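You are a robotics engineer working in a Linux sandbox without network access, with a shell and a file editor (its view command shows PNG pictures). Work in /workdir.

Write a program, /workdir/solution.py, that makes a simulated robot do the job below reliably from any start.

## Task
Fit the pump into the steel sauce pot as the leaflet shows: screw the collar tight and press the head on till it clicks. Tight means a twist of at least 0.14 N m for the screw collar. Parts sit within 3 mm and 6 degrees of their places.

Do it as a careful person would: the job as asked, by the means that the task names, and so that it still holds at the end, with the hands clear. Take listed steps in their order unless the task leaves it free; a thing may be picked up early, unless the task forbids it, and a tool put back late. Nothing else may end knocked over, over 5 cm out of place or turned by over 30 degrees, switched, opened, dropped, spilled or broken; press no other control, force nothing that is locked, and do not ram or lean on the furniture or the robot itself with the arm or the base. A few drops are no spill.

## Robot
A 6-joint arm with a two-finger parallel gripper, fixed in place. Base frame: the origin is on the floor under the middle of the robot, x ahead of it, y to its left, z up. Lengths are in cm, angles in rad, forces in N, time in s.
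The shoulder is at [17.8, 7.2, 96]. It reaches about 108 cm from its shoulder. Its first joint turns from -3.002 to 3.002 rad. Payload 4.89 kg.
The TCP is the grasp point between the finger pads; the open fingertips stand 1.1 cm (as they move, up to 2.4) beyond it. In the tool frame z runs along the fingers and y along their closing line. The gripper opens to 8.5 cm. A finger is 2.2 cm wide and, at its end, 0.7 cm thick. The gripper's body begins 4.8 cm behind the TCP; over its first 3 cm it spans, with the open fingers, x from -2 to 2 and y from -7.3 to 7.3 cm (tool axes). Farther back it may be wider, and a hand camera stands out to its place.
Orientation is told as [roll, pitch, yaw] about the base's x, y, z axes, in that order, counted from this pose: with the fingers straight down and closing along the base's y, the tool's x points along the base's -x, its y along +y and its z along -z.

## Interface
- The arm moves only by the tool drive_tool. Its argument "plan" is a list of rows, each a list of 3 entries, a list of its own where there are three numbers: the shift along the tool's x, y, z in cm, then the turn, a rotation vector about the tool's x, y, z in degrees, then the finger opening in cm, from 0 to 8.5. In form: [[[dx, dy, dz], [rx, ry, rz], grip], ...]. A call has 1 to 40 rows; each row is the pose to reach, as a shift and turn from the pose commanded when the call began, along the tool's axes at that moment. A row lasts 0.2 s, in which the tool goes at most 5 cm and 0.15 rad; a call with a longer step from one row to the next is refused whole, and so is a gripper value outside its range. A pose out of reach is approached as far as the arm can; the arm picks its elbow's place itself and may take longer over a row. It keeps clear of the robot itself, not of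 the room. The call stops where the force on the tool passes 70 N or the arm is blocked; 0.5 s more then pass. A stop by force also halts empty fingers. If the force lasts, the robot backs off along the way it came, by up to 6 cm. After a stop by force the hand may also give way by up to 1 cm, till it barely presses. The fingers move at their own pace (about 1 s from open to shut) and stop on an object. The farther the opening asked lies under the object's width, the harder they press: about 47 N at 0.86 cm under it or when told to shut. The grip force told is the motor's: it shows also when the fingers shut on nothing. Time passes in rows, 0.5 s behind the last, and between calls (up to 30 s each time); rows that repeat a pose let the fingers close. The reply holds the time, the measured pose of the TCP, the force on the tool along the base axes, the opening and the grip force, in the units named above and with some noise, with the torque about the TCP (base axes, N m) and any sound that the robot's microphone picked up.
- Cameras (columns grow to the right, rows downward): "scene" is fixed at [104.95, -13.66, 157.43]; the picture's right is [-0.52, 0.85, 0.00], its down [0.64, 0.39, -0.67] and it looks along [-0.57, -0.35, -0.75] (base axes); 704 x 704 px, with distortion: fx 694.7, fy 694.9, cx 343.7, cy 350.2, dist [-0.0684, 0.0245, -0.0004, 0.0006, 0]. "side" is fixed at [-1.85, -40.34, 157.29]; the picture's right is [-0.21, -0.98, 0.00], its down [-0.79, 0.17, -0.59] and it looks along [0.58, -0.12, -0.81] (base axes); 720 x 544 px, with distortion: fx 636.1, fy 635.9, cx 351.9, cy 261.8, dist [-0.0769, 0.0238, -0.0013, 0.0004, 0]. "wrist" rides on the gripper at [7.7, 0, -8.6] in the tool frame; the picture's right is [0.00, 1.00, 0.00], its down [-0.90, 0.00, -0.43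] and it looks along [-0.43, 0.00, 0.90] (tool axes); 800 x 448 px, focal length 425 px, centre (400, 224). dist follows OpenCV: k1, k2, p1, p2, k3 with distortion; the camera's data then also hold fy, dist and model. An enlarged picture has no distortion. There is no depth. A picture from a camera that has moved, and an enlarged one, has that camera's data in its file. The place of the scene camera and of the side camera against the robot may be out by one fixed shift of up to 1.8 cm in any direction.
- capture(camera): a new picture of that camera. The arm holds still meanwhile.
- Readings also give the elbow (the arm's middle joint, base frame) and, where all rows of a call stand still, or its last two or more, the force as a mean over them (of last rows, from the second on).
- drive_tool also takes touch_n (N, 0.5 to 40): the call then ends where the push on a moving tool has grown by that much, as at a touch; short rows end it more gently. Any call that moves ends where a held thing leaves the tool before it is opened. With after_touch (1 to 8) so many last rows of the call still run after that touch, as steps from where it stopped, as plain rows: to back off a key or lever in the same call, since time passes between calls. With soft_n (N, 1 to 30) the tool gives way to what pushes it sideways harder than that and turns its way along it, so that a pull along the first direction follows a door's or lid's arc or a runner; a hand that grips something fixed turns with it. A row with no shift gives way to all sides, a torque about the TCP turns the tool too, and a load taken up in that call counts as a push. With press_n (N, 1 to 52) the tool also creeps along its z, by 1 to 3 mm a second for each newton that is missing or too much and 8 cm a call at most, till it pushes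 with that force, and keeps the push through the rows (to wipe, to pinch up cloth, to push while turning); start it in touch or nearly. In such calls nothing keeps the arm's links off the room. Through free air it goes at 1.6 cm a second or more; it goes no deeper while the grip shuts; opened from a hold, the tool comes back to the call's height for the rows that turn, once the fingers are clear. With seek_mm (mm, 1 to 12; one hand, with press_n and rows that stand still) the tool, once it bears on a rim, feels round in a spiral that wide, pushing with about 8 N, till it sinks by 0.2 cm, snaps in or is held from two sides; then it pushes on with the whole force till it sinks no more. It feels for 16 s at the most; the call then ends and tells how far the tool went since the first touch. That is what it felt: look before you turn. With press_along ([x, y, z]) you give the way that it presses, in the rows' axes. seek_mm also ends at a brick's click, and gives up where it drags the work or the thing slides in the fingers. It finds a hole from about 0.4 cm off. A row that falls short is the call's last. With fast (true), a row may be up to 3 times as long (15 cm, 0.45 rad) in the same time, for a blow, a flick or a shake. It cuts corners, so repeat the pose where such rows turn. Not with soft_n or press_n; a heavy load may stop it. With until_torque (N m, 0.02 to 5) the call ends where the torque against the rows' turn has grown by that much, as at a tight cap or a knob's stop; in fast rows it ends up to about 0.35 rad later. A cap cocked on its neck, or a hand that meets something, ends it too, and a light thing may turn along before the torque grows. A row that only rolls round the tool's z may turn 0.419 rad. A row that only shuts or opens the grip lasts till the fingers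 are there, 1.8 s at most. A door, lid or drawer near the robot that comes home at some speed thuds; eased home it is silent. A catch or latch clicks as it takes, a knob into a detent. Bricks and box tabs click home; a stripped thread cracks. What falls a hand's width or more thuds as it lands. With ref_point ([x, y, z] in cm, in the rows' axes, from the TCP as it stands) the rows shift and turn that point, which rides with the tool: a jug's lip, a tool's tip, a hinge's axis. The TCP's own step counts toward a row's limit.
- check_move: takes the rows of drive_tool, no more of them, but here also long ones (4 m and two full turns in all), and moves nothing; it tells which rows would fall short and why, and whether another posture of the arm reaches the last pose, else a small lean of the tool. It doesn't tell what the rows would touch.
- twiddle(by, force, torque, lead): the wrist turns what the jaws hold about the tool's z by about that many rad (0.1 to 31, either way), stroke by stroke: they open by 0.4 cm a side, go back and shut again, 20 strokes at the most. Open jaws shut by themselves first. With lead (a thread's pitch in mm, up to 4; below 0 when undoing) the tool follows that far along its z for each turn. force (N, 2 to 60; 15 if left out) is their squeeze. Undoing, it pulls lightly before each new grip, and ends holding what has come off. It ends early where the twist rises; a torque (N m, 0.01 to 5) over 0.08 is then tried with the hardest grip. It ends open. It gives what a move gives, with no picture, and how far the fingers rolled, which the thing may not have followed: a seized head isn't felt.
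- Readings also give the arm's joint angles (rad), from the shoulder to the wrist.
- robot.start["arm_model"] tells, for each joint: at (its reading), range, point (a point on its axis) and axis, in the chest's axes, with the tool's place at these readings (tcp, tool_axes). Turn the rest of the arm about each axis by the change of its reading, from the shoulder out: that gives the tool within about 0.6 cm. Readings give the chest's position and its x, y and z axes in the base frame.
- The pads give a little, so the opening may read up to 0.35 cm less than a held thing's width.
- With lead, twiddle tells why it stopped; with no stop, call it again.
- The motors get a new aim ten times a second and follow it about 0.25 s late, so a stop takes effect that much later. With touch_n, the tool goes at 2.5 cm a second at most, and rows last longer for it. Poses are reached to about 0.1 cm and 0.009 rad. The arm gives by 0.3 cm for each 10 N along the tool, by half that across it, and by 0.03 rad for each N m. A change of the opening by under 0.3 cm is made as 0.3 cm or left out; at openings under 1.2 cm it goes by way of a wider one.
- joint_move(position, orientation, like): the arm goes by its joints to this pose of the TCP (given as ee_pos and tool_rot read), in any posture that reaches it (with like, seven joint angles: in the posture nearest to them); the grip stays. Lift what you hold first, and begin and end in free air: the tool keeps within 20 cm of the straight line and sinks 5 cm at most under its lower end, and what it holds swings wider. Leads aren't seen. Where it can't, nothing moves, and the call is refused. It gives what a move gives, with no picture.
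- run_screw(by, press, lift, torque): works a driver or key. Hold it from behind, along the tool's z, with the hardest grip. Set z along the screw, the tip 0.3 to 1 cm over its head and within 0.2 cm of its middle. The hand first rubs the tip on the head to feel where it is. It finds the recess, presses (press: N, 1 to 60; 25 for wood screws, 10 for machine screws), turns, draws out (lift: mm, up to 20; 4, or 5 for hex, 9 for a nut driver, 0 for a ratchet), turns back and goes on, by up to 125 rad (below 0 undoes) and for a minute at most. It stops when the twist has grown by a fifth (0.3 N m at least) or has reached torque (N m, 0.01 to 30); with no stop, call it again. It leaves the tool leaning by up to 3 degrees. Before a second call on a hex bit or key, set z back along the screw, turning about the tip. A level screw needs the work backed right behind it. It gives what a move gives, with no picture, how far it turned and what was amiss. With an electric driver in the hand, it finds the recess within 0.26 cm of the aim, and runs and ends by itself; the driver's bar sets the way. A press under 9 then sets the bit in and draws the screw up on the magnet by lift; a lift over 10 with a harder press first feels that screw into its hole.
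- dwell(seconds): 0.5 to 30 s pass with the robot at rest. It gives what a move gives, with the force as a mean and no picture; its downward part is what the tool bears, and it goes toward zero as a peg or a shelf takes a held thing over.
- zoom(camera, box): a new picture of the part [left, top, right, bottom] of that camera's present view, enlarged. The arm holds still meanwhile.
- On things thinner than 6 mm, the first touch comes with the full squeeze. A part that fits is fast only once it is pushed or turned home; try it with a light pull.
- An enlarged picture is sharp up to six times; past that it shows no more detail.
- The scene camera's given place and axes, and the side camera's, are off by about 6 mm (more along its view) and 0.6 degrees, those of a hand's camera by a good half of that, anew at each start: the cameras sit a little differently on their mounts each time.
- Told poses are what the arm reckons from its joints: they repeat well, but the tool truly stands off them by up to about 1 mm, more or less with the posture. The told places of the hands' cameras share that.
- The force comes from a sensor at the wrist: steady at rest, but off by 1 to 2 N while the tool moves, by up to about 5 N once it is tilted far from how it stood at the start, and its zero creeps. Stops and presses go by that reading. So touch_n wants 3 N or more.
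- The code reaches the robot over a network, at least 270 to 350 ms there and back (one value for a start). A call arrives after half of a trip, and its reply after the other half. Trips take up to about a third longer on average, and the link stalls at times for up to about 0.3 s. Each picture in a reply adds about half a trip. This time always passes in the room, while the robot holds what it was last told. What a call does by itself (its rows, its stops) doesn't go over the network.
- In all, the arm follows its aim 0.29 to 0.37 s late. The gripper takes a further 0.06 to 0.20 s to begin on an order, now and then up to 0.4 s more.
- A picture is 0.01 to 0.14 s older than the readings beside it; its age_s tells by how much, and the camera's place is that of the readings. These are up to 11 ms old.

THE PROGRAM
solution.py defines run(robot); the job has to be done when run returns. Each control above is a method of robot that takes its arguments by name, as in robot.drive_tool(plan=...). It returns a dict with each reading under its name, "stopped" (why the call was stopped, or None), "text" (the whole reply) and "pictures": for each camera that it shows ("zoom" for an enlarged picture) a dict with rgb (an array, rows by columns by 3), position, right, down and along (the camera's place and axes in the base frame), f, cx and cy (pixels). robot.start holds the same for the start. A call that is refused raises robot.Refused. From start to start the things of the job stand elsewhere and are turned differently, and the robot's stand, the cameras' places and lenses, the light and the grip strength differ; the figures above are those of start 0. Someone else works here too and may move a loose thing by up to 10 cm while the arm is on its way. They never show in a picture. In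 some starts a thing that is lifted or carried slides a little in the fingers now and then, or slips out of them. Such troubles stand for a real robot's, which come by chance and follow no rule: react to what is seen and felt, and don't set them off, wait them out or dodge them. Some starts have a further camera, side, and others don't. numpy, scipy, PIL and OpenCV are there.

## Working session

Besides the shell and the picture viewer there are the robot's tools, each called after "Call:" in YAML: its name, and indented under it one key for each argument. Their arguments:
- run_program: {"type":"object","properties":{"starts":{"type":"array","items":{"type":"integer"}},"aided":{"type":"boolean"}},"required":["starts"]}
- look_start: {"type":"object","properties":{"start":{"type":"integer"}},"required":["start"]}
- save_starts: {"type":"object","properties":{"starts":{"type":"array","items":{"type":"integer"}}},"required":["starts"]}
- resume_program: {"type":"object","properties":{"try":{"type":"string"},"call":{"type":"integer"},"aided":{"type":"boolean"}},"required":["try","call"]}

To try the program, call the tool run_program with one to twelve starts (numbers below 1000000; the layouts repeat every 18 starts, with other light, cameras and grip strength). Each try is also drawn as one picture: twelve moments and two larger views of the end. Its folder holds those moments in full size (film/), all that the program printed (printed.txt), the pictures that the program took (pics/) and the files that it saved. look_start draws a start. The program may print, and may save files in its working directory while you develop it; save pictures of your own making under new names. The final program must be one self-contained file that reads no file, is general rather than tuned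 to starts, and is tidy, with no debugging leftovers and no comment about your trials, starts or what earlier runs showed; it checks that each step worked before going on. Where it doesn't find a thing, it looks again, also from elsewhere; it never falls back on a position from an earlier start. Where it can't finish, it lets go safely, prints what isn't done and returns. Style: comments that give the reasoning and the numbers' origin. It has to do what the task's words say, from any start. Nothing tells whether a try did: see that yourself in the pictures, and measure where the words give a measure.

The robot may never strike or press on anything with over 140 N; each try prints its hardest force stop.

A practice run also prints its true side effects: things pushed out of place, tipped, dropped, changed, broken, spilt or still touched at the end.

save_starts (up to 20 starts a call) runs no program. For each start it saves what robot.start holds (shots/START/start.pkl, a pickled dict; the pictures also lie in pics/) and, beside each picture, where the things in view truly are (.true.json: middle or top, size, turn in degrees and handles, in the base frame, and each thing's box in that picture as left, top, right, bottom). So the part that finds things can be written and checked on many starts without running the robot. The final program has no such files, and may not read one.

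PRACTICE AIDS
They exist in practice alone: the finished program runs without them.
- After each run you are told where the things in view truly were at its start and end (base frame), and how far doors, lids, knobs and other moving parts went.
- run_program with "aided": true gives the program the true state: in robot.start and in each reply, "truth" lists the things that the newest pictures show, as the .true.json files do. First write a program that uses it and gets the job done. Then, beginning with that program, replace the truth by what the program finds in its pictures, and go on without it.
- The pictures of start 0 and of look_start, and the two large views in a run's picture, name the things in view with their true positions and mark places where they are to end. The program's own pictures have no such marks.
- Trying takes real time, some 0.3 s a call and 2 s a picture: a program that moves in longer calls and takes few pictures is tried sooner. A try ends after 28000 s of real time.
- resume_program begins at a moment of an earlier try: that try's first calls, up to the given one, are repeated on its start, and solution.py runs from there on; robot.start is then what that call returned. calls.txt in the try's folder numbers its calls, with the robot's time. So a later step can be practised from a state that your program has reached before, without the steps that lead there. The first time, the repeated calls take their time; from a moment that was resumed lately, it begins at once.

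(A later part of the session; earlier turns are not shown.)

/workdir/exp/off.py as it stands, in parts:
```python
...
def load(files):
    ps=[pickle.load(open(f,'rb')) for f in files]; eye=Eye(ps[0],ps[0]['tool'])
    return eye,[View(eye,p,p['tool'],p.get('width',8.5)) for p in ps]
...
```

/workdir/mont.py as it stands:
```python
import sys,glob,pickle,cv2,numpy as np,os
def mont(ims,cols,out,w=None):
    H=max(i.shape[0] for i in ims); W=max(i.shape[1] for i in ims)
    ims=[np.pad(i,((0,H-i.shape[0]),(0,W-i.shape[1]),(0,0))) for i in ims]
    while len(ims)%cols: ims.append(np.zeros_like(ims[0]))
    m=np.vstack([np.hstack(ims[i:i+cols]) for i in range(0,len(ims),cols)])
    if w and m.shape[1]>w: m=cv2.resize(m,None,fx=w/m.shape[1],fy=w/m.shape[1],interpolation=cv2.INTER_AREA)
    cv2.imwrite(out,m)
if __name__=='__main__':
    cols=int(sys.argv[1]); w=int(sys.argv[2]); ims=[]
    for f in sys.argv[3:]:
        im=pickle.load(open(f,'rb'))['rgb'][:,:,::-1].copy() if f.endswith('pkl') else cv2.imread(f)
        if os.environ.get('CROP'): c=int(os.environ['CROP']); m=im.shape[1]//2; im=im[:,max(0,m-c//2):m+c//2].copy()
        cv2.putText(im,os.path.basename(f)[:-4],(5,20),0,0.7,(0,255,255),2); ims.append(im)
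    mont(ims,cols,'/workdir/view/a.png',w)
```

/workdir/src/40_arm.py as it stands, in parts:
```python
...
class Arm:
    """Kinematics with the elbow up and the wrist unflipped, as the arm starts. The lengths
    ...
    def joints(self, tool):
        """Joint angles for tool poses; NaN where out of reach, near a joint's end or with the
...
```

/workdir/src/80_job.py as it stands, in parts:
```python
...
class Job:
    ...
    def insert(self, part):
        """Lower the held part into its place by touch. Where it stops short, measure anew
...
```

```bash
cd /workdir && cat src/80*; cat exp/dev.py; cat lg.sh; cat exp/off.py
```

```text
# --------------------------------------------------------------------------------------
# The job.
# --------------------------------------------------------------------------------------

ATTEMPTS = 8
SQUEEZE = 0.9          # cm under a part's width: the full 47 N, and all parts are rigid
TIGHT = 0.14           # N m, as the task asks
HOLD_DOWN = 10.0       # N on the collar; without it the light pot turns along on the table
MOST_PRESS = 55.0      # N; push fits take 45 N at most
SPOUT_TOLERANCE = np.radians(2.5)     # well inside the 6 degrees allowed


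class Job:
    def __init__(self, robot):
        self.hand = Hand(robot)
        self.room = Room(self.hand)
        self.scout, self.planner = Scout(self.room, robot.start), Planner(self.room)
        self.barrel, self.spring, self.plunger, self.collar, self.head = self.room.parts
        self.clicked = False
        self.steps = [("find the pot and the parts", self.scout.begin),
                      ("set the barrel into the pot", lambda: self.fit(self.barrel)),
                      ("drop the spring into the barrel", lambda: self.fit(self.spring)),
                      ("set the plunger on the spring", lambda: self.fit(self.plunger)),
                      ("put the collar on", lambda: self.fit(self.collar)),
                      ("screw the collar tight", self.tighten),
                      ("press the head on", lambda: self.fit(self.head)),
                      ("turn the spout over the label", self.aim_spout)]

    def do(self):
        for number, (_, step) in enumerate(self.steps):
            for _ in range(ATTEMPTS):
                try:
                    step()
                    break
                except (Setback, self.hand.robot.Refused) as setback:
                    reason = setback
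                    self.back_off()
            else:
                self.let_go()
                print(f"Not done ({reason}):", "; ".join(name for name, _ in self.steps[number:]))
                return
        self.withdraw()

    # ---- Taking and laying down ----

    def back_off(self):
        """Out of whatever the fingers are at; a held part stays held."""
        hand = self.hand
        try:
            if not hand.part:
                hand.fingers(max(hand.order, min(hand.opening + FINGER_PLAY + SQUEEZE, OPEN)))
            for goal in (raised(backed(hand.pose, 3), 2), backed(hand.pose, 3), raised(hand.pose, 3)):
                if np.isfinite(hand.arm.joints(goal)).all():
                    hand.line(goal)
                    break
        except (Setback, hand.robot.Refused):
            pass

    def let_go(self):
        hand = self.hand
        try:
            if hand.part:
                for pose in self.planner.layings(hand.part, hand.hold, hand.held_width)[:1]:
                    self.lay_down(pose)
            self.withdraw()
        except (Setback, hand.robot.Refused):
            self.back_off()

    def withdraw(self):
        """Hands clear: up over everything on the table."""
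        hand = self.hand
        if self.room.table is not None:
            azimuth, distance = hand.arm.out_from_shoulder(hand.pose[:3, 3])
            place = hand.arm.shoulder + min(distance, 50) * heading(azimuth)
            self.room.go(shift(np.r_[place[:2], self.room.table + 36]) @ spin(azimuth) @ DOWN)

    def close_on(self, part, width):
        """Shut the fingers; the pads' give makes a width read up to 0.35 cm less."""
        hand = self.hand
        hand.fingers(width - SQUEEZE)
        if not -0.4 < hand.opening - width < 0.25:
            raise Setback(f"the fingers didn't close on the {part.name}")

    def take(self, part, pose, grasp, width, play):
        hand, room = self.hand, self.room
        room.go(backed(pose @ grasp, STANDOFF), width + play)
        # It may have been moved while the arm was on its way.
        round_from_above = part.lathed and abs(pose[2, 2]) > 0.9
        fit = Fit(part, pose, [hand.view()], freedom((0.15, 0.15, 0), (0, 0, 0.03 * (not round_from_above))),
                  room.things(part), reach=0.6)
        if fit.quality < FOUND - 0.15:
            raise Setback(f"the {part.name} isn't where it was")
        part.pose = fit.pose
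        tool = part.pose @ grasp
        hand.land(backed(tool, STANDOFF - 1))
        if hand.feel(tool, careful=[0]) and norm((hand.pose - tool)[:3, 3]) > 0.2:
            raise Setback(f"the fingers met something beside the {part.name}")
        self.close_on(part, width)
        # The pads have centred it between them; in their plane it lies as it lay.
        off = (invert(hand.pose) @ tool)[:3, 3] * [1, 0, 1]
        hand.part, hand.hold, hand.held_width = part, shift(off) @ invert(grasp), hand.opening
        way_out = part.pose[:3, 2] * self.depth_in_pot(part) + LIFT * UP
        hand.line(shift(way_out) @ hand.pose, pace=1.5)

    def over_pot(self, part, within=POT_RADIUS):
        return part.pose is not None and norm((part.centre - self.room.pot.centre)[:2]) < within

    def depth_in_pot(self, part):
        """How far it has to be drawn along its axis till a lift frees it."""
        if not self.over_pot(part, 2.5) or part.pose[2, 2] < 0.8:
            return 0
        return max(self.room.table + part.entry - part.pose[2, 3] - 2, 0.1)

    def lay_down(self, pose):
        hand = self.hand
        tool = pose @ invert(hand.hold)
        self.room.go(raised(tool, LIFT))
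        hand.feel(raised(tool, -0.4), careful=[0.4])
        hand.release(hand.held_width + FINGER_PLAY)
        hand.line(backed(hand.pose, STANDOFF))

    def fetch(self, part):
        """Get the part into the hand in a way that lets it be fitted, by a second or third
        grip where it lies badly."""
        hand, planner = self.hand, self.planner
        for _ in range(5):
            if not hand.part:
                if part.pose is None or not self.depth_in_pot(part):
                    self.scout.locate(part)
                pick = planner.direct_pick(part, part.pose) or planner.shifting_pick(part)
                if pick is None:
                    raise Setback(f"there is no room to take the {part.name}")
                self.take(part, *pick)
            if planner.insertion(part, hand.hold, hand.held_width) is not None:
                return
            pose = planner.better_laying(part, hand.hold, hand.held_width)
            poses = planner.layings(part, hand.hold, hand.held_width) if pose is None else [pose]
            if not poses:
                raise Setback(f"there is no room to lay the {part.name} down")
            self.lay_down(poses[0])
        raise Setback(f"the {part.name} couldn't be taken the right way")

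    # ---- Fitting ----

    def fit(self, part):
        """One attempt to bring a part to its place, from whatever state it is in."""
        hand = self.hand
        if not hand.part and self.over_pot(part) and self.confirm(part):
            return
        if part is self.head and not hand.part:
            self.scout.measure_label()
        self.fetch(part)
        self.insert(part)
        if part is self.head:
            self.press_head()
        hand.release(hand.held_width + FINGER_PLAY)
        hand.line(backed(hand.pose, STANDOFF))
        if not self.confirm(part):
            raise Setback(f"the {part.name} doesn't sit right")

    def measure_hold(self):
        """A part can slide and tip between the pads, but not leave their middle plane. One
        camera tells depth badly, so a slide is believed only where it explains more."""
        hand, part = self.hand, self.hand.part
        pose = hand.pose @ hand.hold
        view = hand.view(carry(pose, part.middle), part.size + 1.5)
        pads = carry(hand.pose, [0, 0, fingertip(hand.held_width) - 1])
        firm, slid = (Fit(part, pose, [view], freedom(shifts, turns, hand.pose[:3, :3]), pivot=pads, held=True)
                      for shifts, turns in (((0.04, 0.02, 0.03), (0.005, 0.01, 0.02 * (not part.lathed))),
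                                            ((0.25, 0.02, 0.35), (0.01, 0.08, 0.03 * (not part.lathed)))))
        fit = slid if slid.quality > firm.quality + 0.06 else firm
        if fit.quality > FOUND - 0.15:
            hand.hold = invert(hand.pose) @ fit.pose

    def aim_point(self, part, view):
        """Where the opening or the stem's end is that the part has to meet."""
        room = self.room
        if part is self.barrel:
            return room.pot.pose[:3, 3] + NECK_TOP * UP
        guide, top, tip = ((self.barrel, 11.2, 0) if part in (self.spring, self.plunger)
                           else (self.plunger, 6.58, 0.025))
        fit = Fit(guide, guide.pose, [view], freedom((0.1, 0.1, 0), (tip, tip, 0)), room.things(guide), reach=0.4)
        if fit.quality > FOUND - 0.15:
            guide.pose = fit.pose
        return carry(guide.pose, top * UP)

    def sight(self, part, yaw):
        """From just beside the way in, measure the pot and the part in the fingers."""
        hand, room, scout = self.hand, self.room, self.scout
        for _ in range(3):
            foot = room.pot.pose[:3, 3]
            hover = shift(foot + (part.entry + 1) * UP) @ spin(yaw) @ invert(hand.hold)
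            joints = hand.arm.joints(hover)

            def cost(tools, directions):
                """Near the way in, and with bare table behind the held part."""
                cameras, ends = carry(tools, hand.eye.mount[:3, 3]), carry(tools, hand.hold[:3, 3])
                rays = (ends - cameras) / np.minimum((ends - cameras)[:, 2:], -1)
                behind = cameras + rays * (room.table - cameras[:, 2:])
                plain = np.min([room.clutter.distance(behind), room.clutter.table_inset(behind),
                                room.distance(behind, [room.pot])], 0)
                return (1.5 * norm(hand.arm.joints(tools) - joints) + ramp(-plain, -4, 0)
                        + 3 * ramp(angle_between(directions, UP), 0.6, 1.0))

            view = scout.look((foot + (POT_SHOULDER + part.entry) / 2 * UP)[None], 19, cost, room.things(),
                              yaw=np.arctan2(hover[0, 1], hover[1, 1]) * -1)
            if scout.sight_pot([view]):
                self.measure_hold()
                return self.aim_point(part, view)
            scout.refind_pot([view])
        raise Setback("the pot can't be measured")

    def insert(self, part):
        """Lower the held part into its place by touch. Where it stops short, measure anew
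        and try a millimetre to one side."""
        hand, room, planner = self.hand, self.room, self.planner
        yaw = self.scout.label if part is self.head else None
        for tries, aside in enumerate([np.zeros(3)] * 2 + list(0.13 * heading(circle_steps(4)))):
            for measured in (False, True):
                yaw = planner.insertion(part, hand.hold, hand.held_width, yaw)
                if yaw is None:
                    raise Setback(f"the {part.name} has slid too far in the fingers")
                if not measured:
                    aim = self.sight(part, yaw) + aside
            low = planner.release_height(part, hand.hold, hand.held_width)

            def tool_at(height, over):
                return shift(np.r_[over[:2], room.table + height]) @ spin(yaw) @ invert(hand.hold)

            hover = tool_at(part.entry + 0.8, aim)
            room.go(raised(hover, 0.6))
            hand.land(hover)
            # The collar's hole goes onto the stem first, and only then its skirt onto the neck.
            legs = [(part.narrows[0] - 0.7, aim)] if part is self.collar else []
            legs.append((low - (0 if part.landing is None else 1.2),
                         room.pot.pose[:3, 3] if part is self.collar else aim))
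            touched = any(hand.feel(tool_at(end, over), [height - end for height in part.narrows + [low]])
                          for end, over in legs)
            height = (hand.pose @ hand.hold)[2, 3] - room.table
            # If it keeps bearing at a slightly wrong height, it has slid unseen along its axis.
            if touched == (part.landing is not None) and abs(height - low) < 0.4 + 0.15 * tries:
                if touched or self.scout.sight_pot([hand.view()], within=0.2):
                    return
            hand.line(raised(hand.pose, part.entry + 1.4 - height), pace=1.5)
        raise Setback(f"the {part.name} doesn't go in")

    def press_head(self):
        """The arm gives 0.3 cm for 10 N, so each step adds about 5 N. Stop at the click."""
        hand = self.hand
        hand.heard, rest = "", hand.force[2]
        for _ in range(24):
            step = shift(hand.pose[:3, :3].T @ (-0.16 * UP))
            hand.follow(np.array([hand.pose @ step] * 3))
            if hand.heard or hand.force[2] - rest > MOST_PRESS:
                break
        self.clicked = self.clicked or bool(hand.heard)
        hand.follow(np.array([raised(hand.pose, 0.03 * max(hand.force[2] - rest, 0))] * 2))

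    def inspect(self, part, heights=(0,)):
        """The part's pose on the pot, from two sides; None if it isn't seen there."""
        room, scout, views = self.room, self.scout, []
        for _ in range(2):
            top = room.pot.pose[:3, 3] + (part.seat + part.corners[:, 2].max() - 1.5) * UP
            views.append(scout.look(top[None], 24, scout.anew(views, top, 0.75), room.things()))
            if not scout.sight_pot(views[-1:]):
                scout.refind_pot(views[-1:])
                views = views[-1:]
        seat = room.seat_of(part) @ spin(np.arctan2(part.pose[1, 0], part.pose[0, 0]))
        free = freedom((0.15, 0.15, 0.5), (0.08, 0.08, 0 if part.lathed else 0.15))
        fit = max((Fit(part, raised(seat, height), views, free, room.things(part), pivot=top)
                   for height in heights), key=lambda fit: fit.weight)
        return fit.pose if fit.quality > FOUND - 0.1 else None

    def spring_inside(self):
        """A little off the axis, the barrel's mouth shows either coils or a smooth white wall."""
        room, mouth = self.room, carry(self.barrel.pose, 11.2 * UP)
        view = self.scout.look(mouth[None], 20, lambda tools, directions: (
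            8 * abs(angle_between(directions, UP) - 0.28) + 0.3 * tilt_of(tools)), room.things())
        if not self.scout.sight_pot([view]):
            self.scout.refind_pot([view])
            raise Setback("the pot has been moved")
        seat, mouth = room.seat_of(self.spring), carry(self.barrel.pose, 11.2 * UP)
        close = self.hand.view(mouth, 3)
        where = close.mask([mouth + ring(0.8, 0)]) & close.mask(self.spring.hulls(seat))
        return close.coil(mouth)[where > 0].sum() / max(where.sum(), 1)

    def confirm(self, part):
        """See whether the part, let go, sits as it should; note its pose, or that it is gone."""
        room = self.room
        if part is self.spring:
            part.fitted = self.spring_inside() > 0.4
            part.pose = room.seat_of(part) if part.fitted else None
            return part.fitted
        part.pose = self.inspect(part, (0, 1.5, 3))
        if part.pose is not None:
            # The collar is still to be screwed down.
            proud = part.pose[2, 3] - room.table - (part.landing if part is self.collar else part.seat)
            part.fitted = proud < 0.3 and angle_between(part.pose[:3, 2], UP) < np.radians(5)
        if part is self.head and self.clicked:
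            if part.pose is None:
                part.pose = room.seat_of(part) @ spin(self.scout.label)
                raise Setback("the head can't be measured")
            part.fitted = True
        return part.fitted

    # ---- Turning ----

    def roll_range(self, place, opening):
        """The longest run of upright tool poses at this place, clockwise from above, that the
        wrist and the surroundings allow."""
        hand, room = self.hand, self.room
        tools = shift(place) @ spin(-circle_steps(60)) @ DOWN
        rolls = hand.arm.joints(tools)[:, 5]
        tools = tools[np.argsort(rolls)][:np.isfinite(rolls).sum()]
        runs, _ = ndimage.label(room.clearance(tools, opening, (room.pot, *room.parts)) > 1)
        if not runs.any():
            raise Setback("there is no room to turn the hand over the pot")
        return tools[runs == np.bincount(runs[runs > 0]).argmax()][1:-1]

    def rolled(self, angle, pace):
        """Rows that roll the tool about its own axis from where it is."""
        count = int(abs(angle) / pace) + 1
        return self.hand.pose @ spin(angle * np.r_[np.arange(1, count + 1), count] / count)

    def wring(self, most, zero):
        """Turn on in small steps, bearing down with about 8 N. The twist rises to 0.22 N m
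        over the last 25 degrees and then by 0.6 N m a degree. Gives the twist reached."""
        hand = self.hand
        hand.follow(np.array([raised(hand.pose, -0.33)] * 2))
        twists, turned, firm = [0.0], 0.0, 0.0
        # Past 0.35 rad at a good twist, the pot is turning along.
        while turned < most and firm < 0.35 and twists[-1] < 2 * TIGHT:
            step = 0.012 if twists[-1] > TIGHT else 0.03
            hand.follow(np.array([hand.pose @ spin(step)] * 2))
            twists.append(hand.torque[2] - zero)
            turned, firm = turned + step, firm + step * (twists[-1] > 1.3 * TIGHT)
        return twists[-1] if twists[-1] >= 2 * TIGHT else np.median(twists[-5:])

    def tighten(self):
        """Screw the collar down in long strokes till it is snug, then gently home. A stop by
        torque lets the tool turn back a little, so it can't be the last word."""
        hand, room, collar = self.hand, self.room, self.collar
        radius, _, _, reach = collar.grips[0]
        width, opening = 2 * radius, 2 * radius + 1.8
        pose = self.inspect(collar, (0.3,))
        if pose is None:
            raise Setback("the collar isn't on the pot")
        place = np.r_[room.pot.pose[:2, 3], pose[2, 3] + reach + fingertip(width)]
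        stroke = self.roll_range(place, opening)
        span = 2 * np.pi / 60 * (len(stroke) - 1)
        room.go(raised(stroke[0], STANDOFF + 1), opening)
        hand.land(raised(stroke[0], STANDOFF))
        if hand.feel(stroke[0]):
            raise Setback("the fingers met the collar")
        twist, first = 0.0, hand.joints[5]
        for number in range(int(18 / span) + 3):     # the thread runs about 13 rad
            if number:
                hand.line(shift(place - hand.pose[:3, 3]) @ hand.pose)
                hand.follow(self.rolled(first - hand.joints[5], 0.35))
            zero = hand.torque[2]
            self.close_on(collar, width)
            zero = (zero + hand.torque[2]) / 2
            if twist > TIGHT / 2 or not hand.follow(self.rolled(span, 0.1), press_n=HOLD_DOWN,
                                                    until_torque=0.1):
                twist = self.wring(min(first + span + 0.1 - hand.joints[5], 0.9), zero)
            hand.fingers(opening)
            if twist > 1.4 * TIGHT:
                break
        hand.line(raised(hand.pose, STANDOFF + 1))
        pose = self.inspect(collar)
        if pose is None or twist < 1.4 * TIGHT or pose[2, 3] - room.table - collar.seat > 0.25:
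            raise Setback("the collar isn't tight")
        collar.pose = pose

    def aim_spout(self):
        """The leaflet has the spout over the label. The head turns freely on its plunger."""
        hand, room, head = self.hand, self.room, self.head
        radius, _, _, reach = head.grips[0]
        self.scout.measure_label()
        for _ in range(4):
            off = wrap(np.arctan2(head.pose[1, 0], head.pose[0, 0]) - self.scout.label)
            if abs(off) < SPOUT_TOLERANCE:
                return
            place = carry(head.pose, (reach + fingertip(2 * radius)) * UP)
            stroke = self.roll_range(place, 2 * radius + FINGER_PLAY)
            stroke = stroke if off > 0 else stroke[::-1]
            # The pads must stand beside the spout, not on it.
            starts = np.flatnonzero(abs(stroke[:, :3, 0] @ head.pose[:3, 0]) > 0.75)
            if not len(starts):
                raise Setback("there is no room to turn the head")
            angle = np.sign(off) * min(abs(off), 2 * np.pi / 60 * (len(stroke) - 1 - starts[0]))
            room.go(raised(stroke[starts[0]], STANDOFF), 2 * radius + FINGER_PLAY)
            if hand.feel(stroke[starts[0]]):
                raise Setback("the fingers met the head")
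            self.close_on(head, 2 * radius)
            hand.follow(self.rolled(angle, 0.1))
            hand.fingers(2 * radius + FINGER_PLAY)
            hand.line(raised(hand.pose, STANDOFF))
            head.pose = head.pose @ spin(-angle)
            self.confirm(head)
            self.scout.measure_label()
        raise Setback("the spout doesn't stay over the label")


def run(robot):
    Job(robot).do()

# ======================= development hooks (not in the final program) =======================
import pickle, time, traceback
np.set_printoptions(precision=2, suppress=True, linewidth=200, legacy='1.25')
_log = open('log.txt', 'w'); _st = dict(clock=0, n=0, truth=None, depth=0, calls=0, job=None)
def log(*a): print(f"[{_st['clock']:.0f}s c{_st['calls']}]" + ' ' * _st['depth'], *a, file=_log, flush=True)
def _short(v):
    if isinstance(v, Thing): return v.name
    if isinstance(v, np.ndarray) and v.shape == (4, 4): return f"<{v[:3,3]} tilt{np.degrees(angle_between(v[:3,2],UP)):.1f} yaw{np.degrees(np.arctan2(v[1,0],v[0,0])):.0f}>"
    if isinstance(v, (bool, np.bool_, int, str)) or v is None: return str(v)
    if isinstance(v, float): return f'{v:.2f}'
    if isinstance(v, np.ndarray) and v.size <= 3: return str(v)
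    if isinstance(v, tuple) and len(v) < 5: return '(' + ','.join(map(_short, v)) + ')'
    return '.'
def _trace(cls, *names):
    for name in names:
        if not hasattr(cls, name): continue
        def make(f, name):
            def g(self, *a, **k):
                log('>', name, *map(_short, a)); _st['depth'] += 1; t = time.process_time()
                try:
                    r = f(self, *a, **k)
                    if r is not None or time.process_time() - t > 3: log('=', _short(r), f'cpu{time.process_time()-t:.0f}')
                    return r
                except Exception as e:
                    if not getattr(e, 'told', 0): e.told = 1; log('!!', repr(e)); print(f"{_st['clock']:.0f}s c{_st['calls']} {name}: {str(e)[:70]}")
                    raise
                finally: _st['depth'] -= 1
            return g
        setattr(cls, name, make(getattr(cls, name), name))
_trace(Scout, 'begin', 'calibrate', 'take_stock', 'survey', 'examine', 'locate', 'refind_pot', 'measure_label', 'check_neighbours')
_trace(Job, 'fit', 'fetch', 'take', 'lay_down', 'insert', 'sight', 'press_head', 'inspect', 'confirm', 'tighten', 'aim_spout', 'back_off', 'let_go', 'measure_hold', 'spring_inside', 'thumb_press', 'wring')
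_trace(Planner, 'direct_pick', 'shifting_pick')
_fit = Fit.__init__
def _fit_init(self, thing, guess, views, free, *a, **k):
    _fit(self, thing, guess, views, free, *a, **k)
    mid = (thing.corners.max(0) + thing.corners.min(0)) / 2; err = ''
    for t in getattr(views[-1], 'truth', None) or []:
        if thing.name in t['name']: err = f"TRUE err {carry(self.pose, mid) - t['centre']} tilt {t['tilt']}"
    log(f'fit {thing.name} v{[v.n for v in views]} q{self.quality:.2f} w{self.weight:.0f}', _short(self.pose), 'moved', carry(self.pose, thing.middle) - carry(guess, thing.middle), err, ('lens ' + str(self.error[:3, 3]) + str(np.degrees(turn_of(self.error)))) if self.lens.size else '')
    _st.setdefault('fits', []).append(dict(name=thing.name, guess=guess, pose=self.pose, views=[v.n for v in views], free=free, q=self.quality, pivot=self.pivot, held=self.held, others=[(o.name, o.pose) for o in self.others]))
Fit.__init__ = _fit_init
_find = find
def find(thing, views, *a):
    r = _find(thing, views, *a); log('find', thing.name, [v.n for v in views], [(round(float(s), 2), len(p), carry(p[0], thing.middle).round(1).tolist()) for s, p in r[:3]]); return r
_view = View.__init__
def _view_init(self, eye, picture, tool, opening, hidden=()):
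    _view(self, eye, picture, tool, opening, hidden); _st['n'] += 1; self.n = _st['n']; self.truth = _st['truth']
    p = dict(picture, tool=tool, width=opening, truth=self.truth, hidden=hidden); p['rgb'] = cv2.imencode('.png', picture['rgb'])[1]
    pickle.dump(p, open(f'v{self.n:03d}.pkl', 'wb'))
View.__init__ = _view_init
class _Robot:
    def __init__(self, robot): self._r = robot; self.start = robot.start; self.Refused = robot.Refused
    def __getattr__(self, name):
        def call(**k):
            if _st['calls'] > 900: raise RuntimeError('too many calls')
            r = getattr(self._r, name)(**k); _st['calls'] += 1
            if 'pictures' in r and r['pictures']: _st['truth'] = r.get('truth')
            if 'clock' in r: _st['clock'] = r['clock']
            if name == 'drive_tool' and (len(k) > 1 or r['stopped'] or r.get('heard') or len(k['plan']) <= 3 and 'mean force' in r and abs(r['mean force'][2]) > 3):
                log('drive', len(k['plan']), {a: round(b, 2) for a, b in k.items() if a != 'plan'}, r['ee_pos'], 'F', r.get('mean force', r['ft_force']), 'Mz', r['ft_torque'][2], 'w', r['gripper_width'], 'q7', r['joint angles'][6], r.get('heard') or '', (r['stopped'] or '')[:90])
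            return r
        return call
def run(robot):
    job = _st['job'] = Job(_Robot(robot))
    try: job.do()
    except Exception: log(traceback.format_exc()); print(traceback.format_exc()[-500:])
    pickle.dump(dict(fits=_st.get('fits'), error=job.hand.eye.error, tone=job.hand.eye.table_tone, mount=job.hand.eye.told_mount, table=job.room.table), open('state.pkl', 'wb'))
    print(f"end {_st['clock']:.0f}s pics {_st['n']} cpu {time.process_time():.0f}")

_confirm = Job.confirm
def _confirm_dev(self, part):
    r = _confirm(self, part)
    if r and part is self.barrel: log('EMPTY', self.spring_inside())
    return r
Job.confirm = _confirm_dev
#!/bin/bash
# lg.sh run from_call to_call [width]
awk -v a=$2 -v b=$3 '{match($0,/ c[0-9]+\]/); c=substr($0,RSTART+2,RLENGTH-3)+0; if (c>=a && c<=b) print}' runs/$1/log.txt | sed -E 's/^\[[0-9]+s (c[0-9]+)\]/\1/; s/stopped in row ([0-9]+): the (force|torque).*/STOP\1/; s/ +/ /g; s/\[ /[/g; s/ \]/]/g; s/TRUE err/E/' | grep -v -E "^c[0-9]+ (= None|> (check_n|locate|fetch|measure_hold))" | cut -c1-${4:-170}
import sys,glob,pickle,time,os
sys.path.insert(0,'/workdir')
for f in sorted(glob.glob('/workdir/src/[1-7]*.py')): exec(compile(open(f).read(),f,'exec'))
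from mont import mont
np.set_printoptions(precision=2,suppress=True,linewidth=200,legacy='1.25')
TRUTH=pickle.load(open('/workdir/truth18.pkl','rb'))
def load(files):
    ps=[pickle.load(open(f,'rb')) for f in files]; eye=Eye(ps[0],ps[0]['tool'])
    return eye,[View(eye,p,p['tool'],p.get('width',8.5)) for p in ps]
def survey(L):
    eye,views=load(sorted(glob.glob(f'/workdir/runs/01[01]_start{36+L}/*survey.pkl'))); eye.learn_table(views); return eye,views
def draw(view,things,im=None,col=(0,255,0)):
    im=view.rgb[:,:,::-1].copy() if im is None else im
    for t,p in things:
        m=view.mask(t.hulls(p)); cs,_=cv2.findContours(m,cv2.RETR_EXTERNAL,cv2.CHAIN_APPROX_NONE); cv2.drawContours(im,cs,-1,col,1)
    return im
def true(L,name): return [v for k,v in TRUTH[L].items() if name in k][0]

def runviews(run,ids=None):
    st=pickle.load(open(f'/workdir/runs/{run}/state.pkl','rb')); V={}; eye=None
    for f in sorted(glob.glob(f'/workdir/runs/{run}/v*.pkl')):
        n=int(f[-7:-4])
        if eye is not None and ids is not None and n not in ids: continue
        p=pickle.load(open(f,'rb')); p['rgb']=cv2.imdecode(p['rgb'],1)
        if eye is None: eye=Eye(p,p['tool']); eye.error=st['error']; eye.table_tone=st['tone']
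        V[n]=View(eye,p,p['tool'],p['width'],p['hidden']); V[n].n=n; V[n].truth=p['truth']
    return eye,V,st
THINGS={t.name:t for t in (make_pot(),make_stand(),*make_parts())}
def others_of(rec):
    import copy; out=[]
    for n,p in rec['others']: t=copy.copy(THINGS[n]); t.pose=p; out.append(t)
    return out
def overlay(v,thing,pose,others=(),size=400,held=False):
    c=carry(pose,thing.middle); s=size/(2.6*thing.size*v.scale(c)); m=v.pixels(c)
    M=np.array([[s,0,size/2-s*m[0]],[0,s,size/2-s*m[1]]]); im=cv2.warpAffine(v.rgb[:,:,::-1].copy(),M,(size,size),flags=cv2.INTER_CUBIC)
    pts,_=edges_of(v,thing,pose,others,v.past_fingers if held else v.free)
    for q in v.pixels(pts)*s+M[:,2]: cv2.circle(im,(int(round(q[0])),int(round(q[1]))),1,(0,255,0),-1)
    cv2.putText(im,f'{getattr(v,"n","")} {thing.name}',(3,14),0,.5,(0,255,255),1); return im
```

```bash
cd /workdir && grep -n "spring" runs/015_start4/log.txt | sed -E 's/ +/ /g' | cut -c1-200 | head -50; cat exp/show.py; ls runs/015_start4 | head -5
```

```text
13:[60s c24] find spring [1, 2, 3, 4, 5] [(0.52, 2, [24.5, -70.7, 74.8]), (0.48, 2, [62.8, -73.4, 74.8]), (0.43, 2, [62.4, -26.8, 74.8])]
49:[130s c48] > spring_inside
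54:[135s c51] > fit spring
55:[135s c51] > fetch spring
56:[135s c51] > locate spring
57:[135s c51] > examine spring <[ 22.73 -70.65 74.77] tilt90.0 yaw180>
58:[140s c53] find spring [21] [(0.42, 2, [24.6, -70.9, 74.8])]
59:[147s c55] find spring [21, 22] [(0.56, 2, [23.1, -72.0, 74.8]), (0.43, 2, [30.4, -71.6, 75.8]), (0.38, 2, [33.3, -71.6, 74.8])]
60:[147s c55] fit spring v[21, 22] q0.42 w-21 <[ 23.15 -73.71 74.44] tilt89.6 yaw65> moved [ 0.17 0.09 -0.32] TRUE err [-39.09 -45.12 -0.35] tilt 90 
61:[147s c55] fit spring v[21, 22] q0.41 w-21 <[ 23.41 -70.79 74.21] tilt6.8 yaw1> moved [-0.11 0.05 0.2 ] TRUE err [-39.09 -44.18 1.19] tilt 90 
62:[147s c55] fit spring v[21, 22] q0.23 w-63 <[ 23.36 -71.06 73.99] tilt0.0 yaw1> moved [ 0.05 -0.07 0. ] TRUE err [-39.04 -44.26 0.99] tilt 90 
63:[147s c55] fit spring v[21, 22] q0.26 w-63 <[ 30.28 -71.22 73.97] tilt7.9 yaw0> moved [-0.05 0.11 -0.03] TRUE err [-32.02 -44.65 0.96] tilt 90 
64:[147s c55] fit spring v[21, 22] q0.36 w-37 <[ 29.79 -71.27 74.64] tilt89.1 yaw-39> moved [-0.1 0.02 -0.1 ] TRUE err [-30.81 -44.6 -0.13] tilt 90 
65:[147s c55] fit spring v[21, 22] q0.32 w-45 <[ 29.74 -71.24 74.77] tilt90.0 yaw-94> moved [-0.05 0.03 0. ] TRUE err [-30.87 -44.57 -0.03] tilt 90 
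66:[154s c57] find spring [22, 23] [(0.56, 2, [23.1, -72.0, 74.8]), (0.43, 2, [30.4, -71.6, 75.8])]
67:[154s c57] fit spring v[22, 23] q0.46 w-11 <[ 23.14 -73.71 74.45] tilt89.6 yaw127> moved [ 0.16 0.09 -0.31] TRUE err [-39.1 -45.11 -0.34] tilt 90 
68:[154s c57] fit spring v[22, 23] q0.42 w-20 <[ 23.4 -70.8 74.24] tilt8.8 yaw-1> moved [-0.09 0.05 0.23] TRUE err [-39.2 -44.18 1.22] tilt 90 
69:[154s c57] fit spring v[22, 23] q0.30 w-56 <[ 23.11 -73.73 74.77] tilt90.0 yaw175> moved [-0.03 -0.03 0. ] TRUE err [-39.13 -45.14 -0.03] tilt 90 
70:[154s c57] fit spring v[22, 23] q0.27 w-62 <[ 30.55 -71.24 74.05] tilt9.6 yaw-1> moved [0.31 0.07 0.04] TRUE err [-31.67 -44.68 1.03] tilt 90 
71:[154s c57] fit spring v[22, 23] q0.40 w-23 <[ 30.69 -71.34 74.61] tilt88.5 yaw27> moved [ 0.24 0.09 -0.11] TRUE err [-29.91 -44.66 -0.14] tilt 90 
72:[154s c57] fit spring v[22, 23] q0.37 w-30 <[ 30.69 -71.31 74.77] tilt90.0 yaw86> moved [-0.01 0.02 0. ] TRUE err [-29.92 -44.64 -0.03] tilt 90 
73:[170s c60] find spring [23, 24] [(0.53, 1, [23.3, -72.2, 74.8]), (0.42, 1, [31.9, -71.7, 74.8])]
74:[170s c60] fit spring v[23, 24] q0.47 w-8 <[ 23.12 -73.93 74.5 ] tilt90.1 yaw-25> moved [ 0.01 0.08 -0.28] TRUE err [-39.12 -45.34 -0.31] tilt 90 
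75:[170s c60] fit spring v[23, 24] q0.32 w-50 <[ 23.05 -73.81 74.77] tilt90.0 yaw-6> moved [-0.05 0.12 0. ] TRUE err [-39.18 -45.22 -0.03] tilt 90 
76:[170s c60] fit spring v[23, 24] q0.38 w-33 <[ 30.03 -71.35 74.5 ] tilt90.4 yaw-148> moved [-0.03 0.19 -0.28] TRUE err [-30.58 -44.69 -0.31] tilt 90 
77:[170s c60] fit spring v[23, 24] q0.21 w-79 <[ 29.87 -71.45 74.77] tilt90.0 yaw-95> moved [-0.16 -0.11 0. ] TRUE err [-30.74 -44.8 -0.03] tilt 90 
79:[170s c60] > examine spring <[ 64.58 -73.82 74.77] tilt90.0 yaw-12>
80:[177s c63] find spring [25] []
81:[177s c63] find spring [25] []
82:[181s c66] find spring [25, 26] []
83:[181s c66] find spring [26] []
85:[181s c66] > examine spring <[ 62.19 -28.57 74.77] tilt90.0 yaw-96>
86:[183s c68] find spring [27] []
87:[183s c68] find spring [27] []
88:[185s c70] find spring [27, 28] [(0.38, 1, [63.5, -25.8, 74.8])]
89:[185s c70] fit spring v[27, 28] q0.23 w-76 <[ 63.27 -27.38 74.06] tilt90.9 yaw-114> moved [ 0.12 0.23 -0.73] TRUE err [ 1.18 1.19 -0.77] tilt 90 
90:[187s c72] find spring [28, 29] [(0.38, 1, [63.3, -26.0, 74.8])]
91:[187s c72] fit spring v[28, 29] q0.24 w-71 <[ 63.1 -27.51 74.18] tilt91.3 yaw-24> moved [ 0.1 0.23 -0.63] TRUE err [ 1.03 1.06 -0.66] tilt 90 
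92:[190s c74] find spring [29, 30] [(0.39, 1, [63.3, -26.0, 74.8])]
93:[190s c74] fit spring v[29, 30] q0.27 w-63 <[ 63.12 -27.51 74.2 ] tilt91.2 yaw-174> moved [ 0.1 0.23 -0.61] TRUE err [ 1.01 1.06 -0.64] tilt 90 
104:[213s c84] find spring [31, 32, 33, 34, 35] [(0.53, 2, [24.5, -70.7, 74.8]), (0.47, 2, [62.8, -73.4, 74.8]), (0.45, 2, [62.4, -26.7, 74.8])]
107:[213s c84] > examine spring <[ 22.74 -70.66 74.77] tilt90.0 yaw180>
108:[230s c86] find spring [36] [(0.38, 1, [23.3, -72.0, 74.8])]
109:[232s c88] find spring [36, 37] [(0.48, 1, [23.3, -72.0, 74.8]), (0.37, 1, [22.8, -79.8, 74.8])]
110:[232s c88] fit spring v[36, 37] q0.46 w-12 <[ 22.97 -73.62 75.18] tilt89.0 yaw43> moved [-0.23 0.16 0.44] TRUE err [-39.29 -45.02 0.41] tilt 90 
111:[232s c88] fit spring v[36, 37] q0.41 w-20 <[ 22.33 -81.55 75.39] tilt99.9 yaw-100> moved [-0.25 0. 0.31] TRUE err [-39.85 -52.99 0.28] tilt 90 
112:[232s c88] fit spring v[36, 37] q0.34 w-43 <[ 22.5 -81.54 74.77] tilt90.0 yaw176> moved [0.09 0.05 0. ] TRUE err [-39.76 -52.95 -0.03] tilt 90 
113:[235s c90] find spring [37, 38] [(0.47, 1, [23.3, -72.0, 74.8]), (0.37, 1, [22.8, -79.8, 74.8])]
114:[235s c90] fit spring v[37, 38] q0.45 w-13 <[ 22.97 -73.63 75.12] tilt87.9 yaw82> moved [-0.16 0.2 0.41] TRUE err [-39.28 -45.04 0.38] tilt 90 
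115:[235s c90] fit spring v[37, 38] q0.41 w-21 <[ 22.3 -81.59 75.47] tilt100.3 yaw-102> moved [-0.27 -0.04 0.38] TRUE err [-39.88 -53.03 0.35] tilt 90 
from off import *
# show.py run cols width ids...
run=sys.argv[1]; ids=list(map(int,sys.argv[4:])); out=[]
for n in ids:
    p=pickle.load(open(f'/workdir/runs/{run}/v{n:03d}.pkl','rb')); im=cv2.imdecode(p['rgb'],1)[:,:,::-1].copy(); cv2.putText(im,str(n),(5,25),0,.9,(0,255,255),2); out.append(im)
mont(out,int(sys.argv[2]),'/workdir/view/a.png',int(sys.argv[3]))
calls.txt
film
film.png
log.txt
pics
```

```bash
cd /workdir && python exp/show.py 015_start4 2 800 1 21 27 28 29 30
```

```text
(no output)
```

View /workdir/view/a.png

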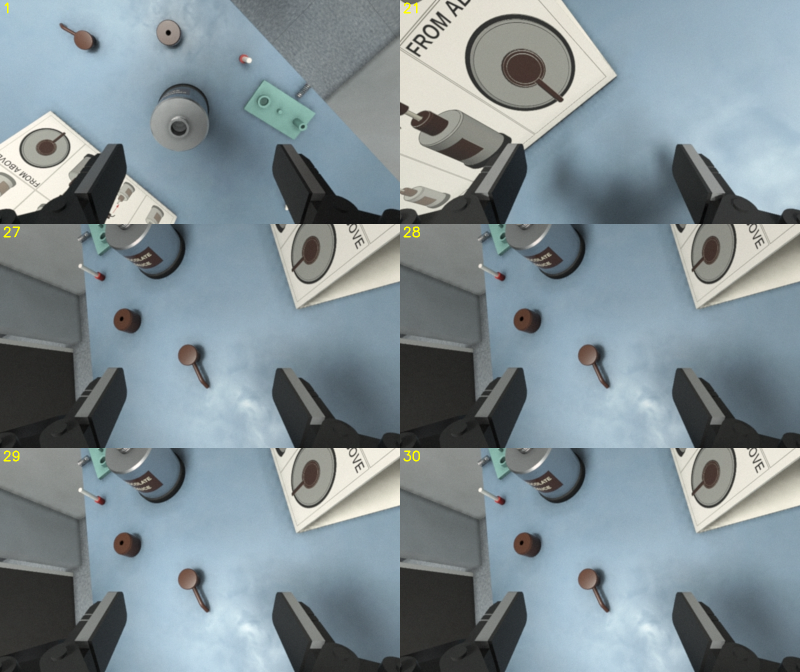

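```bash
cd /workdir && sed -n 58,76p runs/015_start4/calls.txt | cut -c1-400; ls runs/015_start4/ | grep -v "^v"; python - <<'E'
import pickle,numpy as np,sys
sys.path.insert(0,'exp')
from off import *
st=pickle.load(open('shots/0/start.pkl','rb')); arm=Arm(st); print(arm.limits)
for n in range(21,32):
    p=pickle.load(open(f'runs/015_start4/v{n:03d}.pkl','rb')); print(n,p['tool'][:3,3],p['tool'][:3,2],arm.joints(p['tool']))
E
```

```text
58 165.5 s drive_tool
59 170.4 s drive_tool
60 170.8 s capture
61 175.8 s drive_tool
62 177.1 s drive_tool
63 177.4 s capture
64 179.5 s drive_tool
65 180.8 s drive_tool
66 181.1 s capture
67 182.9 s drive_tool
68 183.3 s capture
69 185.1 s drive_tool
70 185.4 s capture
71 187.4 s drive_tool
72 187.8 s capture
73 189.9 s drive_tool
74 190.3 s capture
75 198.0 s drive_tool
76 198.4 s capture
calls.txt
film
film.png
log.txt
pics
printed.txt
solution.py
state.pkl
[[-2.97  2.97]
 [-1.66  1.95]
 [ 0.03  2.86]
 [-1.15  4.76]
 [-2.97  2.97]
 [-3.05  3.05]]
21 [ 26.5  -62.01  83.26] [-0.11 -0.67 -0.73] [-1.36  0.64  2.06  3.42  1.82 -2.24]
22 [ 14.4  -70.97  90.22] [ 0.5  -0.01 -0.87] [-1.81  0.63  1.42  1.92  1.06 -1.84]
23 [ 25.1  -63.36  83.19] [-0.11 -0.67 -0.73] [-1.4   0.65  2.04  3.41  1.8  -2.27]
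24 [ 14.52 -73.49  83.18] [ 0.67  0.15 -0.73] [-1.84  0.87  1.18  1.64  0.93  1.55]
25 [ 12.71 -61.15  99.86] [ 0.67  0.15 -0.73] [-1.92  0.44  1.45  1.42  0.96  1.46]
26 [ 12.71 -61.15  99.86] [ 0.67  0.15 -0.73] [-1.92  0.44  1.45  1.42  0.96  1.46]
27 [ 12.71 -61.15  99.86] [ 0.67  0.15 -0.73] [-1.92  0.44  1.45  1.42  0.96  1.46]
28 [ 12.71 -61.15  99.86] [ 0.67  0.15 -0.73] [-1.92  0.44  1.45  1.42  0.96  1.46]
29 [ 12.71 -61.15  99.86] [ 0.67  0.15 -0.73] [-1.92  0.44  1.45  1.42  0.96  1.46]
30 [ 12.71 -61.15  99.86] [ 0.67  0.15 -0.73] [-1.92  0.44  1.45  1.42  0.96  1.46]
31 [ 42.5  -39.82 112.08] [-0.1   0.1  -0.99] [-1.06  0.16  1.42  1.45  1.61 -0.23]
```

```bash
cd /workdir && cat > solution.py <<'E'
def run(robot):
    print(robot.start['text'][:1500])
    print([k for k in robot.start])
E
cat runs/015_start4/printed.txt | head -20; ls runs
```

```text
357s c133 fetch: there is no room to take the spring
627s c221 locate: the spring wasn't found
849s c300 locate: the spring wasn't found
1072s c379 locate: the spring wasn't found
1304s c459 locate: the spring wasn't found
1527s c538 locate: the spring wasn't found
1740s c613 locate: the spring wasn't found
1827s c647 take: the fingers didn't close on the spring
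Not done (the fingers didn't close on the spring): drop the spring into the barrel; set the plunger on the spring; put the collar on; screw the collar tight; press the head on; turn the spout over the label
end 1836s pics 303 cpu 379
003_start0
004_start8
005_start8
006_start8
007_start8
008_start8
009_start8
010_start36
010_start37
010_start38
010_start39
010_start40
010_start41
010_start42
010_start43
010_start44
011_start45
011_start46
011_start47
011_start48
011_start49
011_start50
011_start51
011_start52
011_start53
012_start13
013_start8
014_start8
015_start0
015_start13
015_start4
015_start5
015_start8
015_start9
```

Call:
resume_program:
  try: "015_start4"
  call: 62
  aided: true

```text
start 4: the program ran to its end; ended at 177 s after 0 calls; force stops 0; side effects: none; picture: runs/016_start4/film.png
truly, at the start (base frame, cm): steel sauce pot middle [45.4, -48.5, 80.3], turned -113.0 degrees; pump barrel middle [80.9, -46.7, 75.3], turned -135.0 degrees; pump spring middle [62.4, -26.8, 74.8], turned -176.0 degrees; pump plunger middle [47.3, -31.1, 77.3], turned 8.0 degrees; screw collar middle [32.3, -38.0, 75.7], turned 136.0 degrees; pump head middle [18.4, -51.2, 75.5], turned -77.0 degrees; pump parts stand middle [62.1, -33.6, 76.2], turned -169.0 degrees
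truly, at the end (base frame, cm): steel sauce pot middle [45.4, -48.5, 80.3], turned -113.0 degrees; pump barrel middle [45.4, -48.6, 82.6], turned 135.0 degrees; pump spring middle [62.4, -26.8, 74.8], turned -176.0 degrees; pump plunger middle [47.3, -31.1, 77.3], turned 8.0 degrees; screw collar middle [32.3, -38.0, 75.7], turned 136.0 degrees; pump head middle [18.4, -51.2, 75.5], turned -77.0 degrees; fountain crown middle [-13.5, -51.8, 75.3], turned 0.0 degrees; leaflet middle [43.1, -81.2, 87.3], turned 176.0 degrees
clock: 177.1
ee_pos: [12.69, -61.14, 99.85]
tool_rot: [-0.495, 0.593, 2.597]
ft_force: [-1.4, -1.4, 2.5]
ft_torque: [0.03, 0.16, 0.05]
gripper_width: 8.51
finger_force: 0.0
joint angles: [-1.922, 0.438, 0.0, 1.456, 1.421, 0.958, 1.457]
elbow: [0.51, -17.21, 134.48]
out of reach, approached as far as the arm can: row 1 (row 1: the arm would meet the robot's body; short by 2.1 cm and 0.122 rad)
joints allow a turn about the tool's z of: [1.571, -4.363]
chest position: [0.0, 0.01, 96.01]
chest axes: [[1.0, 0.0, 0.0], [0.0, 1.0, 0.0], [0.0, 0.0, 1.0]]
['stopped', 'text', 'clock', 'ee_pos', 'tool_rot', 'ft_force', 'ft_torque', 'gripper_width', 'finger_force', 'joint angles', 'elbow', 'out of reach, approached as far as the arm can', "joints allow a turn about the tool's z of", 'chest position', 'chest axes', 'truth', 'pictures', 'arm_model']
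```

View /workdir/runs/016_start4/film.png

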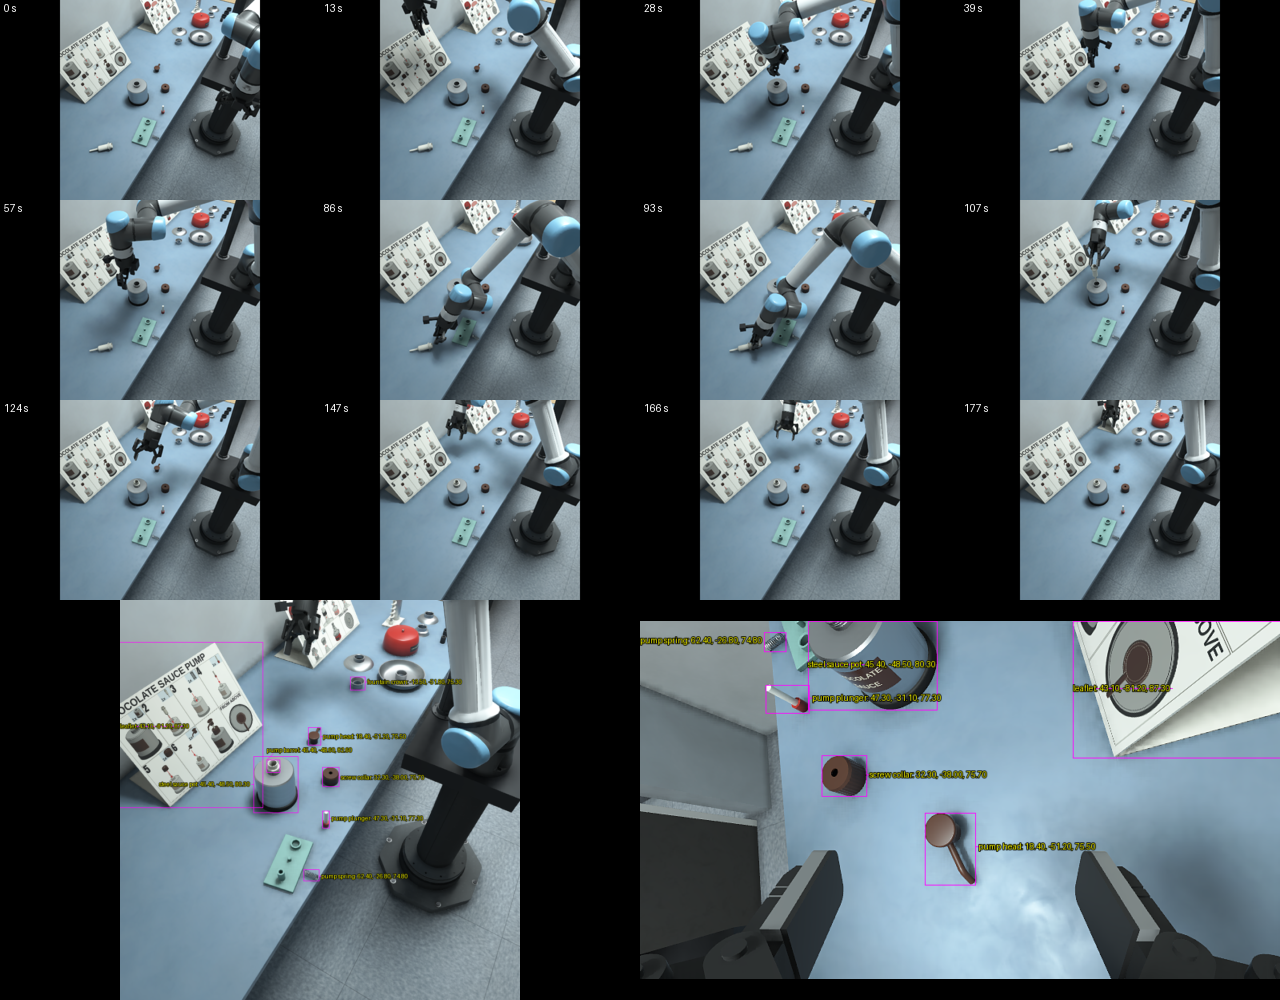

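```bash
cd /workdir && cat > solution.py <<'E'
def run(robot):
    pass
E
python - <<'E'
import pickle,numpy as np,sys,cv2
sys.path.insert(0,'exp')
from mont import mont
out=[]
for s in range(18):
    st=pickle.load(open(f'shots/{s}/start.pkl','rb'))
    P=st['pictures']; m=st['arm_model']
    print(s,np.round(m['point'][0],1),np.round(P['scene']['position'],0),np.round(P['side']['position'],0) if 'side' in P else None, np.round(st['joint angles'][0],2))
    if s in (0,4,1,2,3,5): out.append(P['scene']['rgb'][:,:,::-1].copy())
mont(out,3,'view/a.png',1500)
E
```

```text
0 [6. 0. 0.] [105. -14. 157.] [ -2. -40. 157.] -1.03
1 [6. 0. 0.] [ 21. -85. 154.] [ 51. -17. 170.] -1.22
2 [6. 0. 0.] [-38. -25. 161.] [109. -15. 159.] -0.7
3 [6. 0. 0.] [102.  -4. 154.] [-17. -57. 154.] -1.82
4 [6. 0. 0.] [ 96.  -6. 160.] [  4.  -6. 160.] -0.32
5 [6. 0. 0.] [ 13. 113. 157.] [ 53.   5. 157.] 1.33
6 [6. 0. 0.] [ 94. -10. 160.] [-22. -63. 160.] -2.0
7 [6. 0. 0.] [-10.  67. 153.] [-47.  88. 215.] 0.04
8 [6. 0. 0.] [-12.  97. 189.] [ 72.  83. 160.] 0.47
9 [6. 0. 0.] [-24. -64. 158.] [ 43.  -2. 159.] -1.52
10 [6. 0. 0.] [ 19.  -6. 156.] [113.   4. 156.] -0.21
11 [6. 0. 0.] [-15.  91. 148.] [ 12. -48. 166.] -0.11
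12 [6. 0. 0.] [ 16.  97. 163.] [ 15.   0. 162.] 0.12
13 [6. 0. 0.] [ -3.  -9. 134.] [ 77.  -6. 134.] 1.3
14 [6. 0. 0.] [ -4. -43. 144.] [100. -29. 144.] -1.26
15 [6. 0. 0.] [  0.  90. 161.] [ 59. -17. 139.] 0.45
16 [6. 0. 0.] [ 54.  -5. 151.] [  5.  50. 214.] 0.48
17 [6. 0. 0.] [  9. 108. 151.] [ 14.  -5. 143.] 1.01
```

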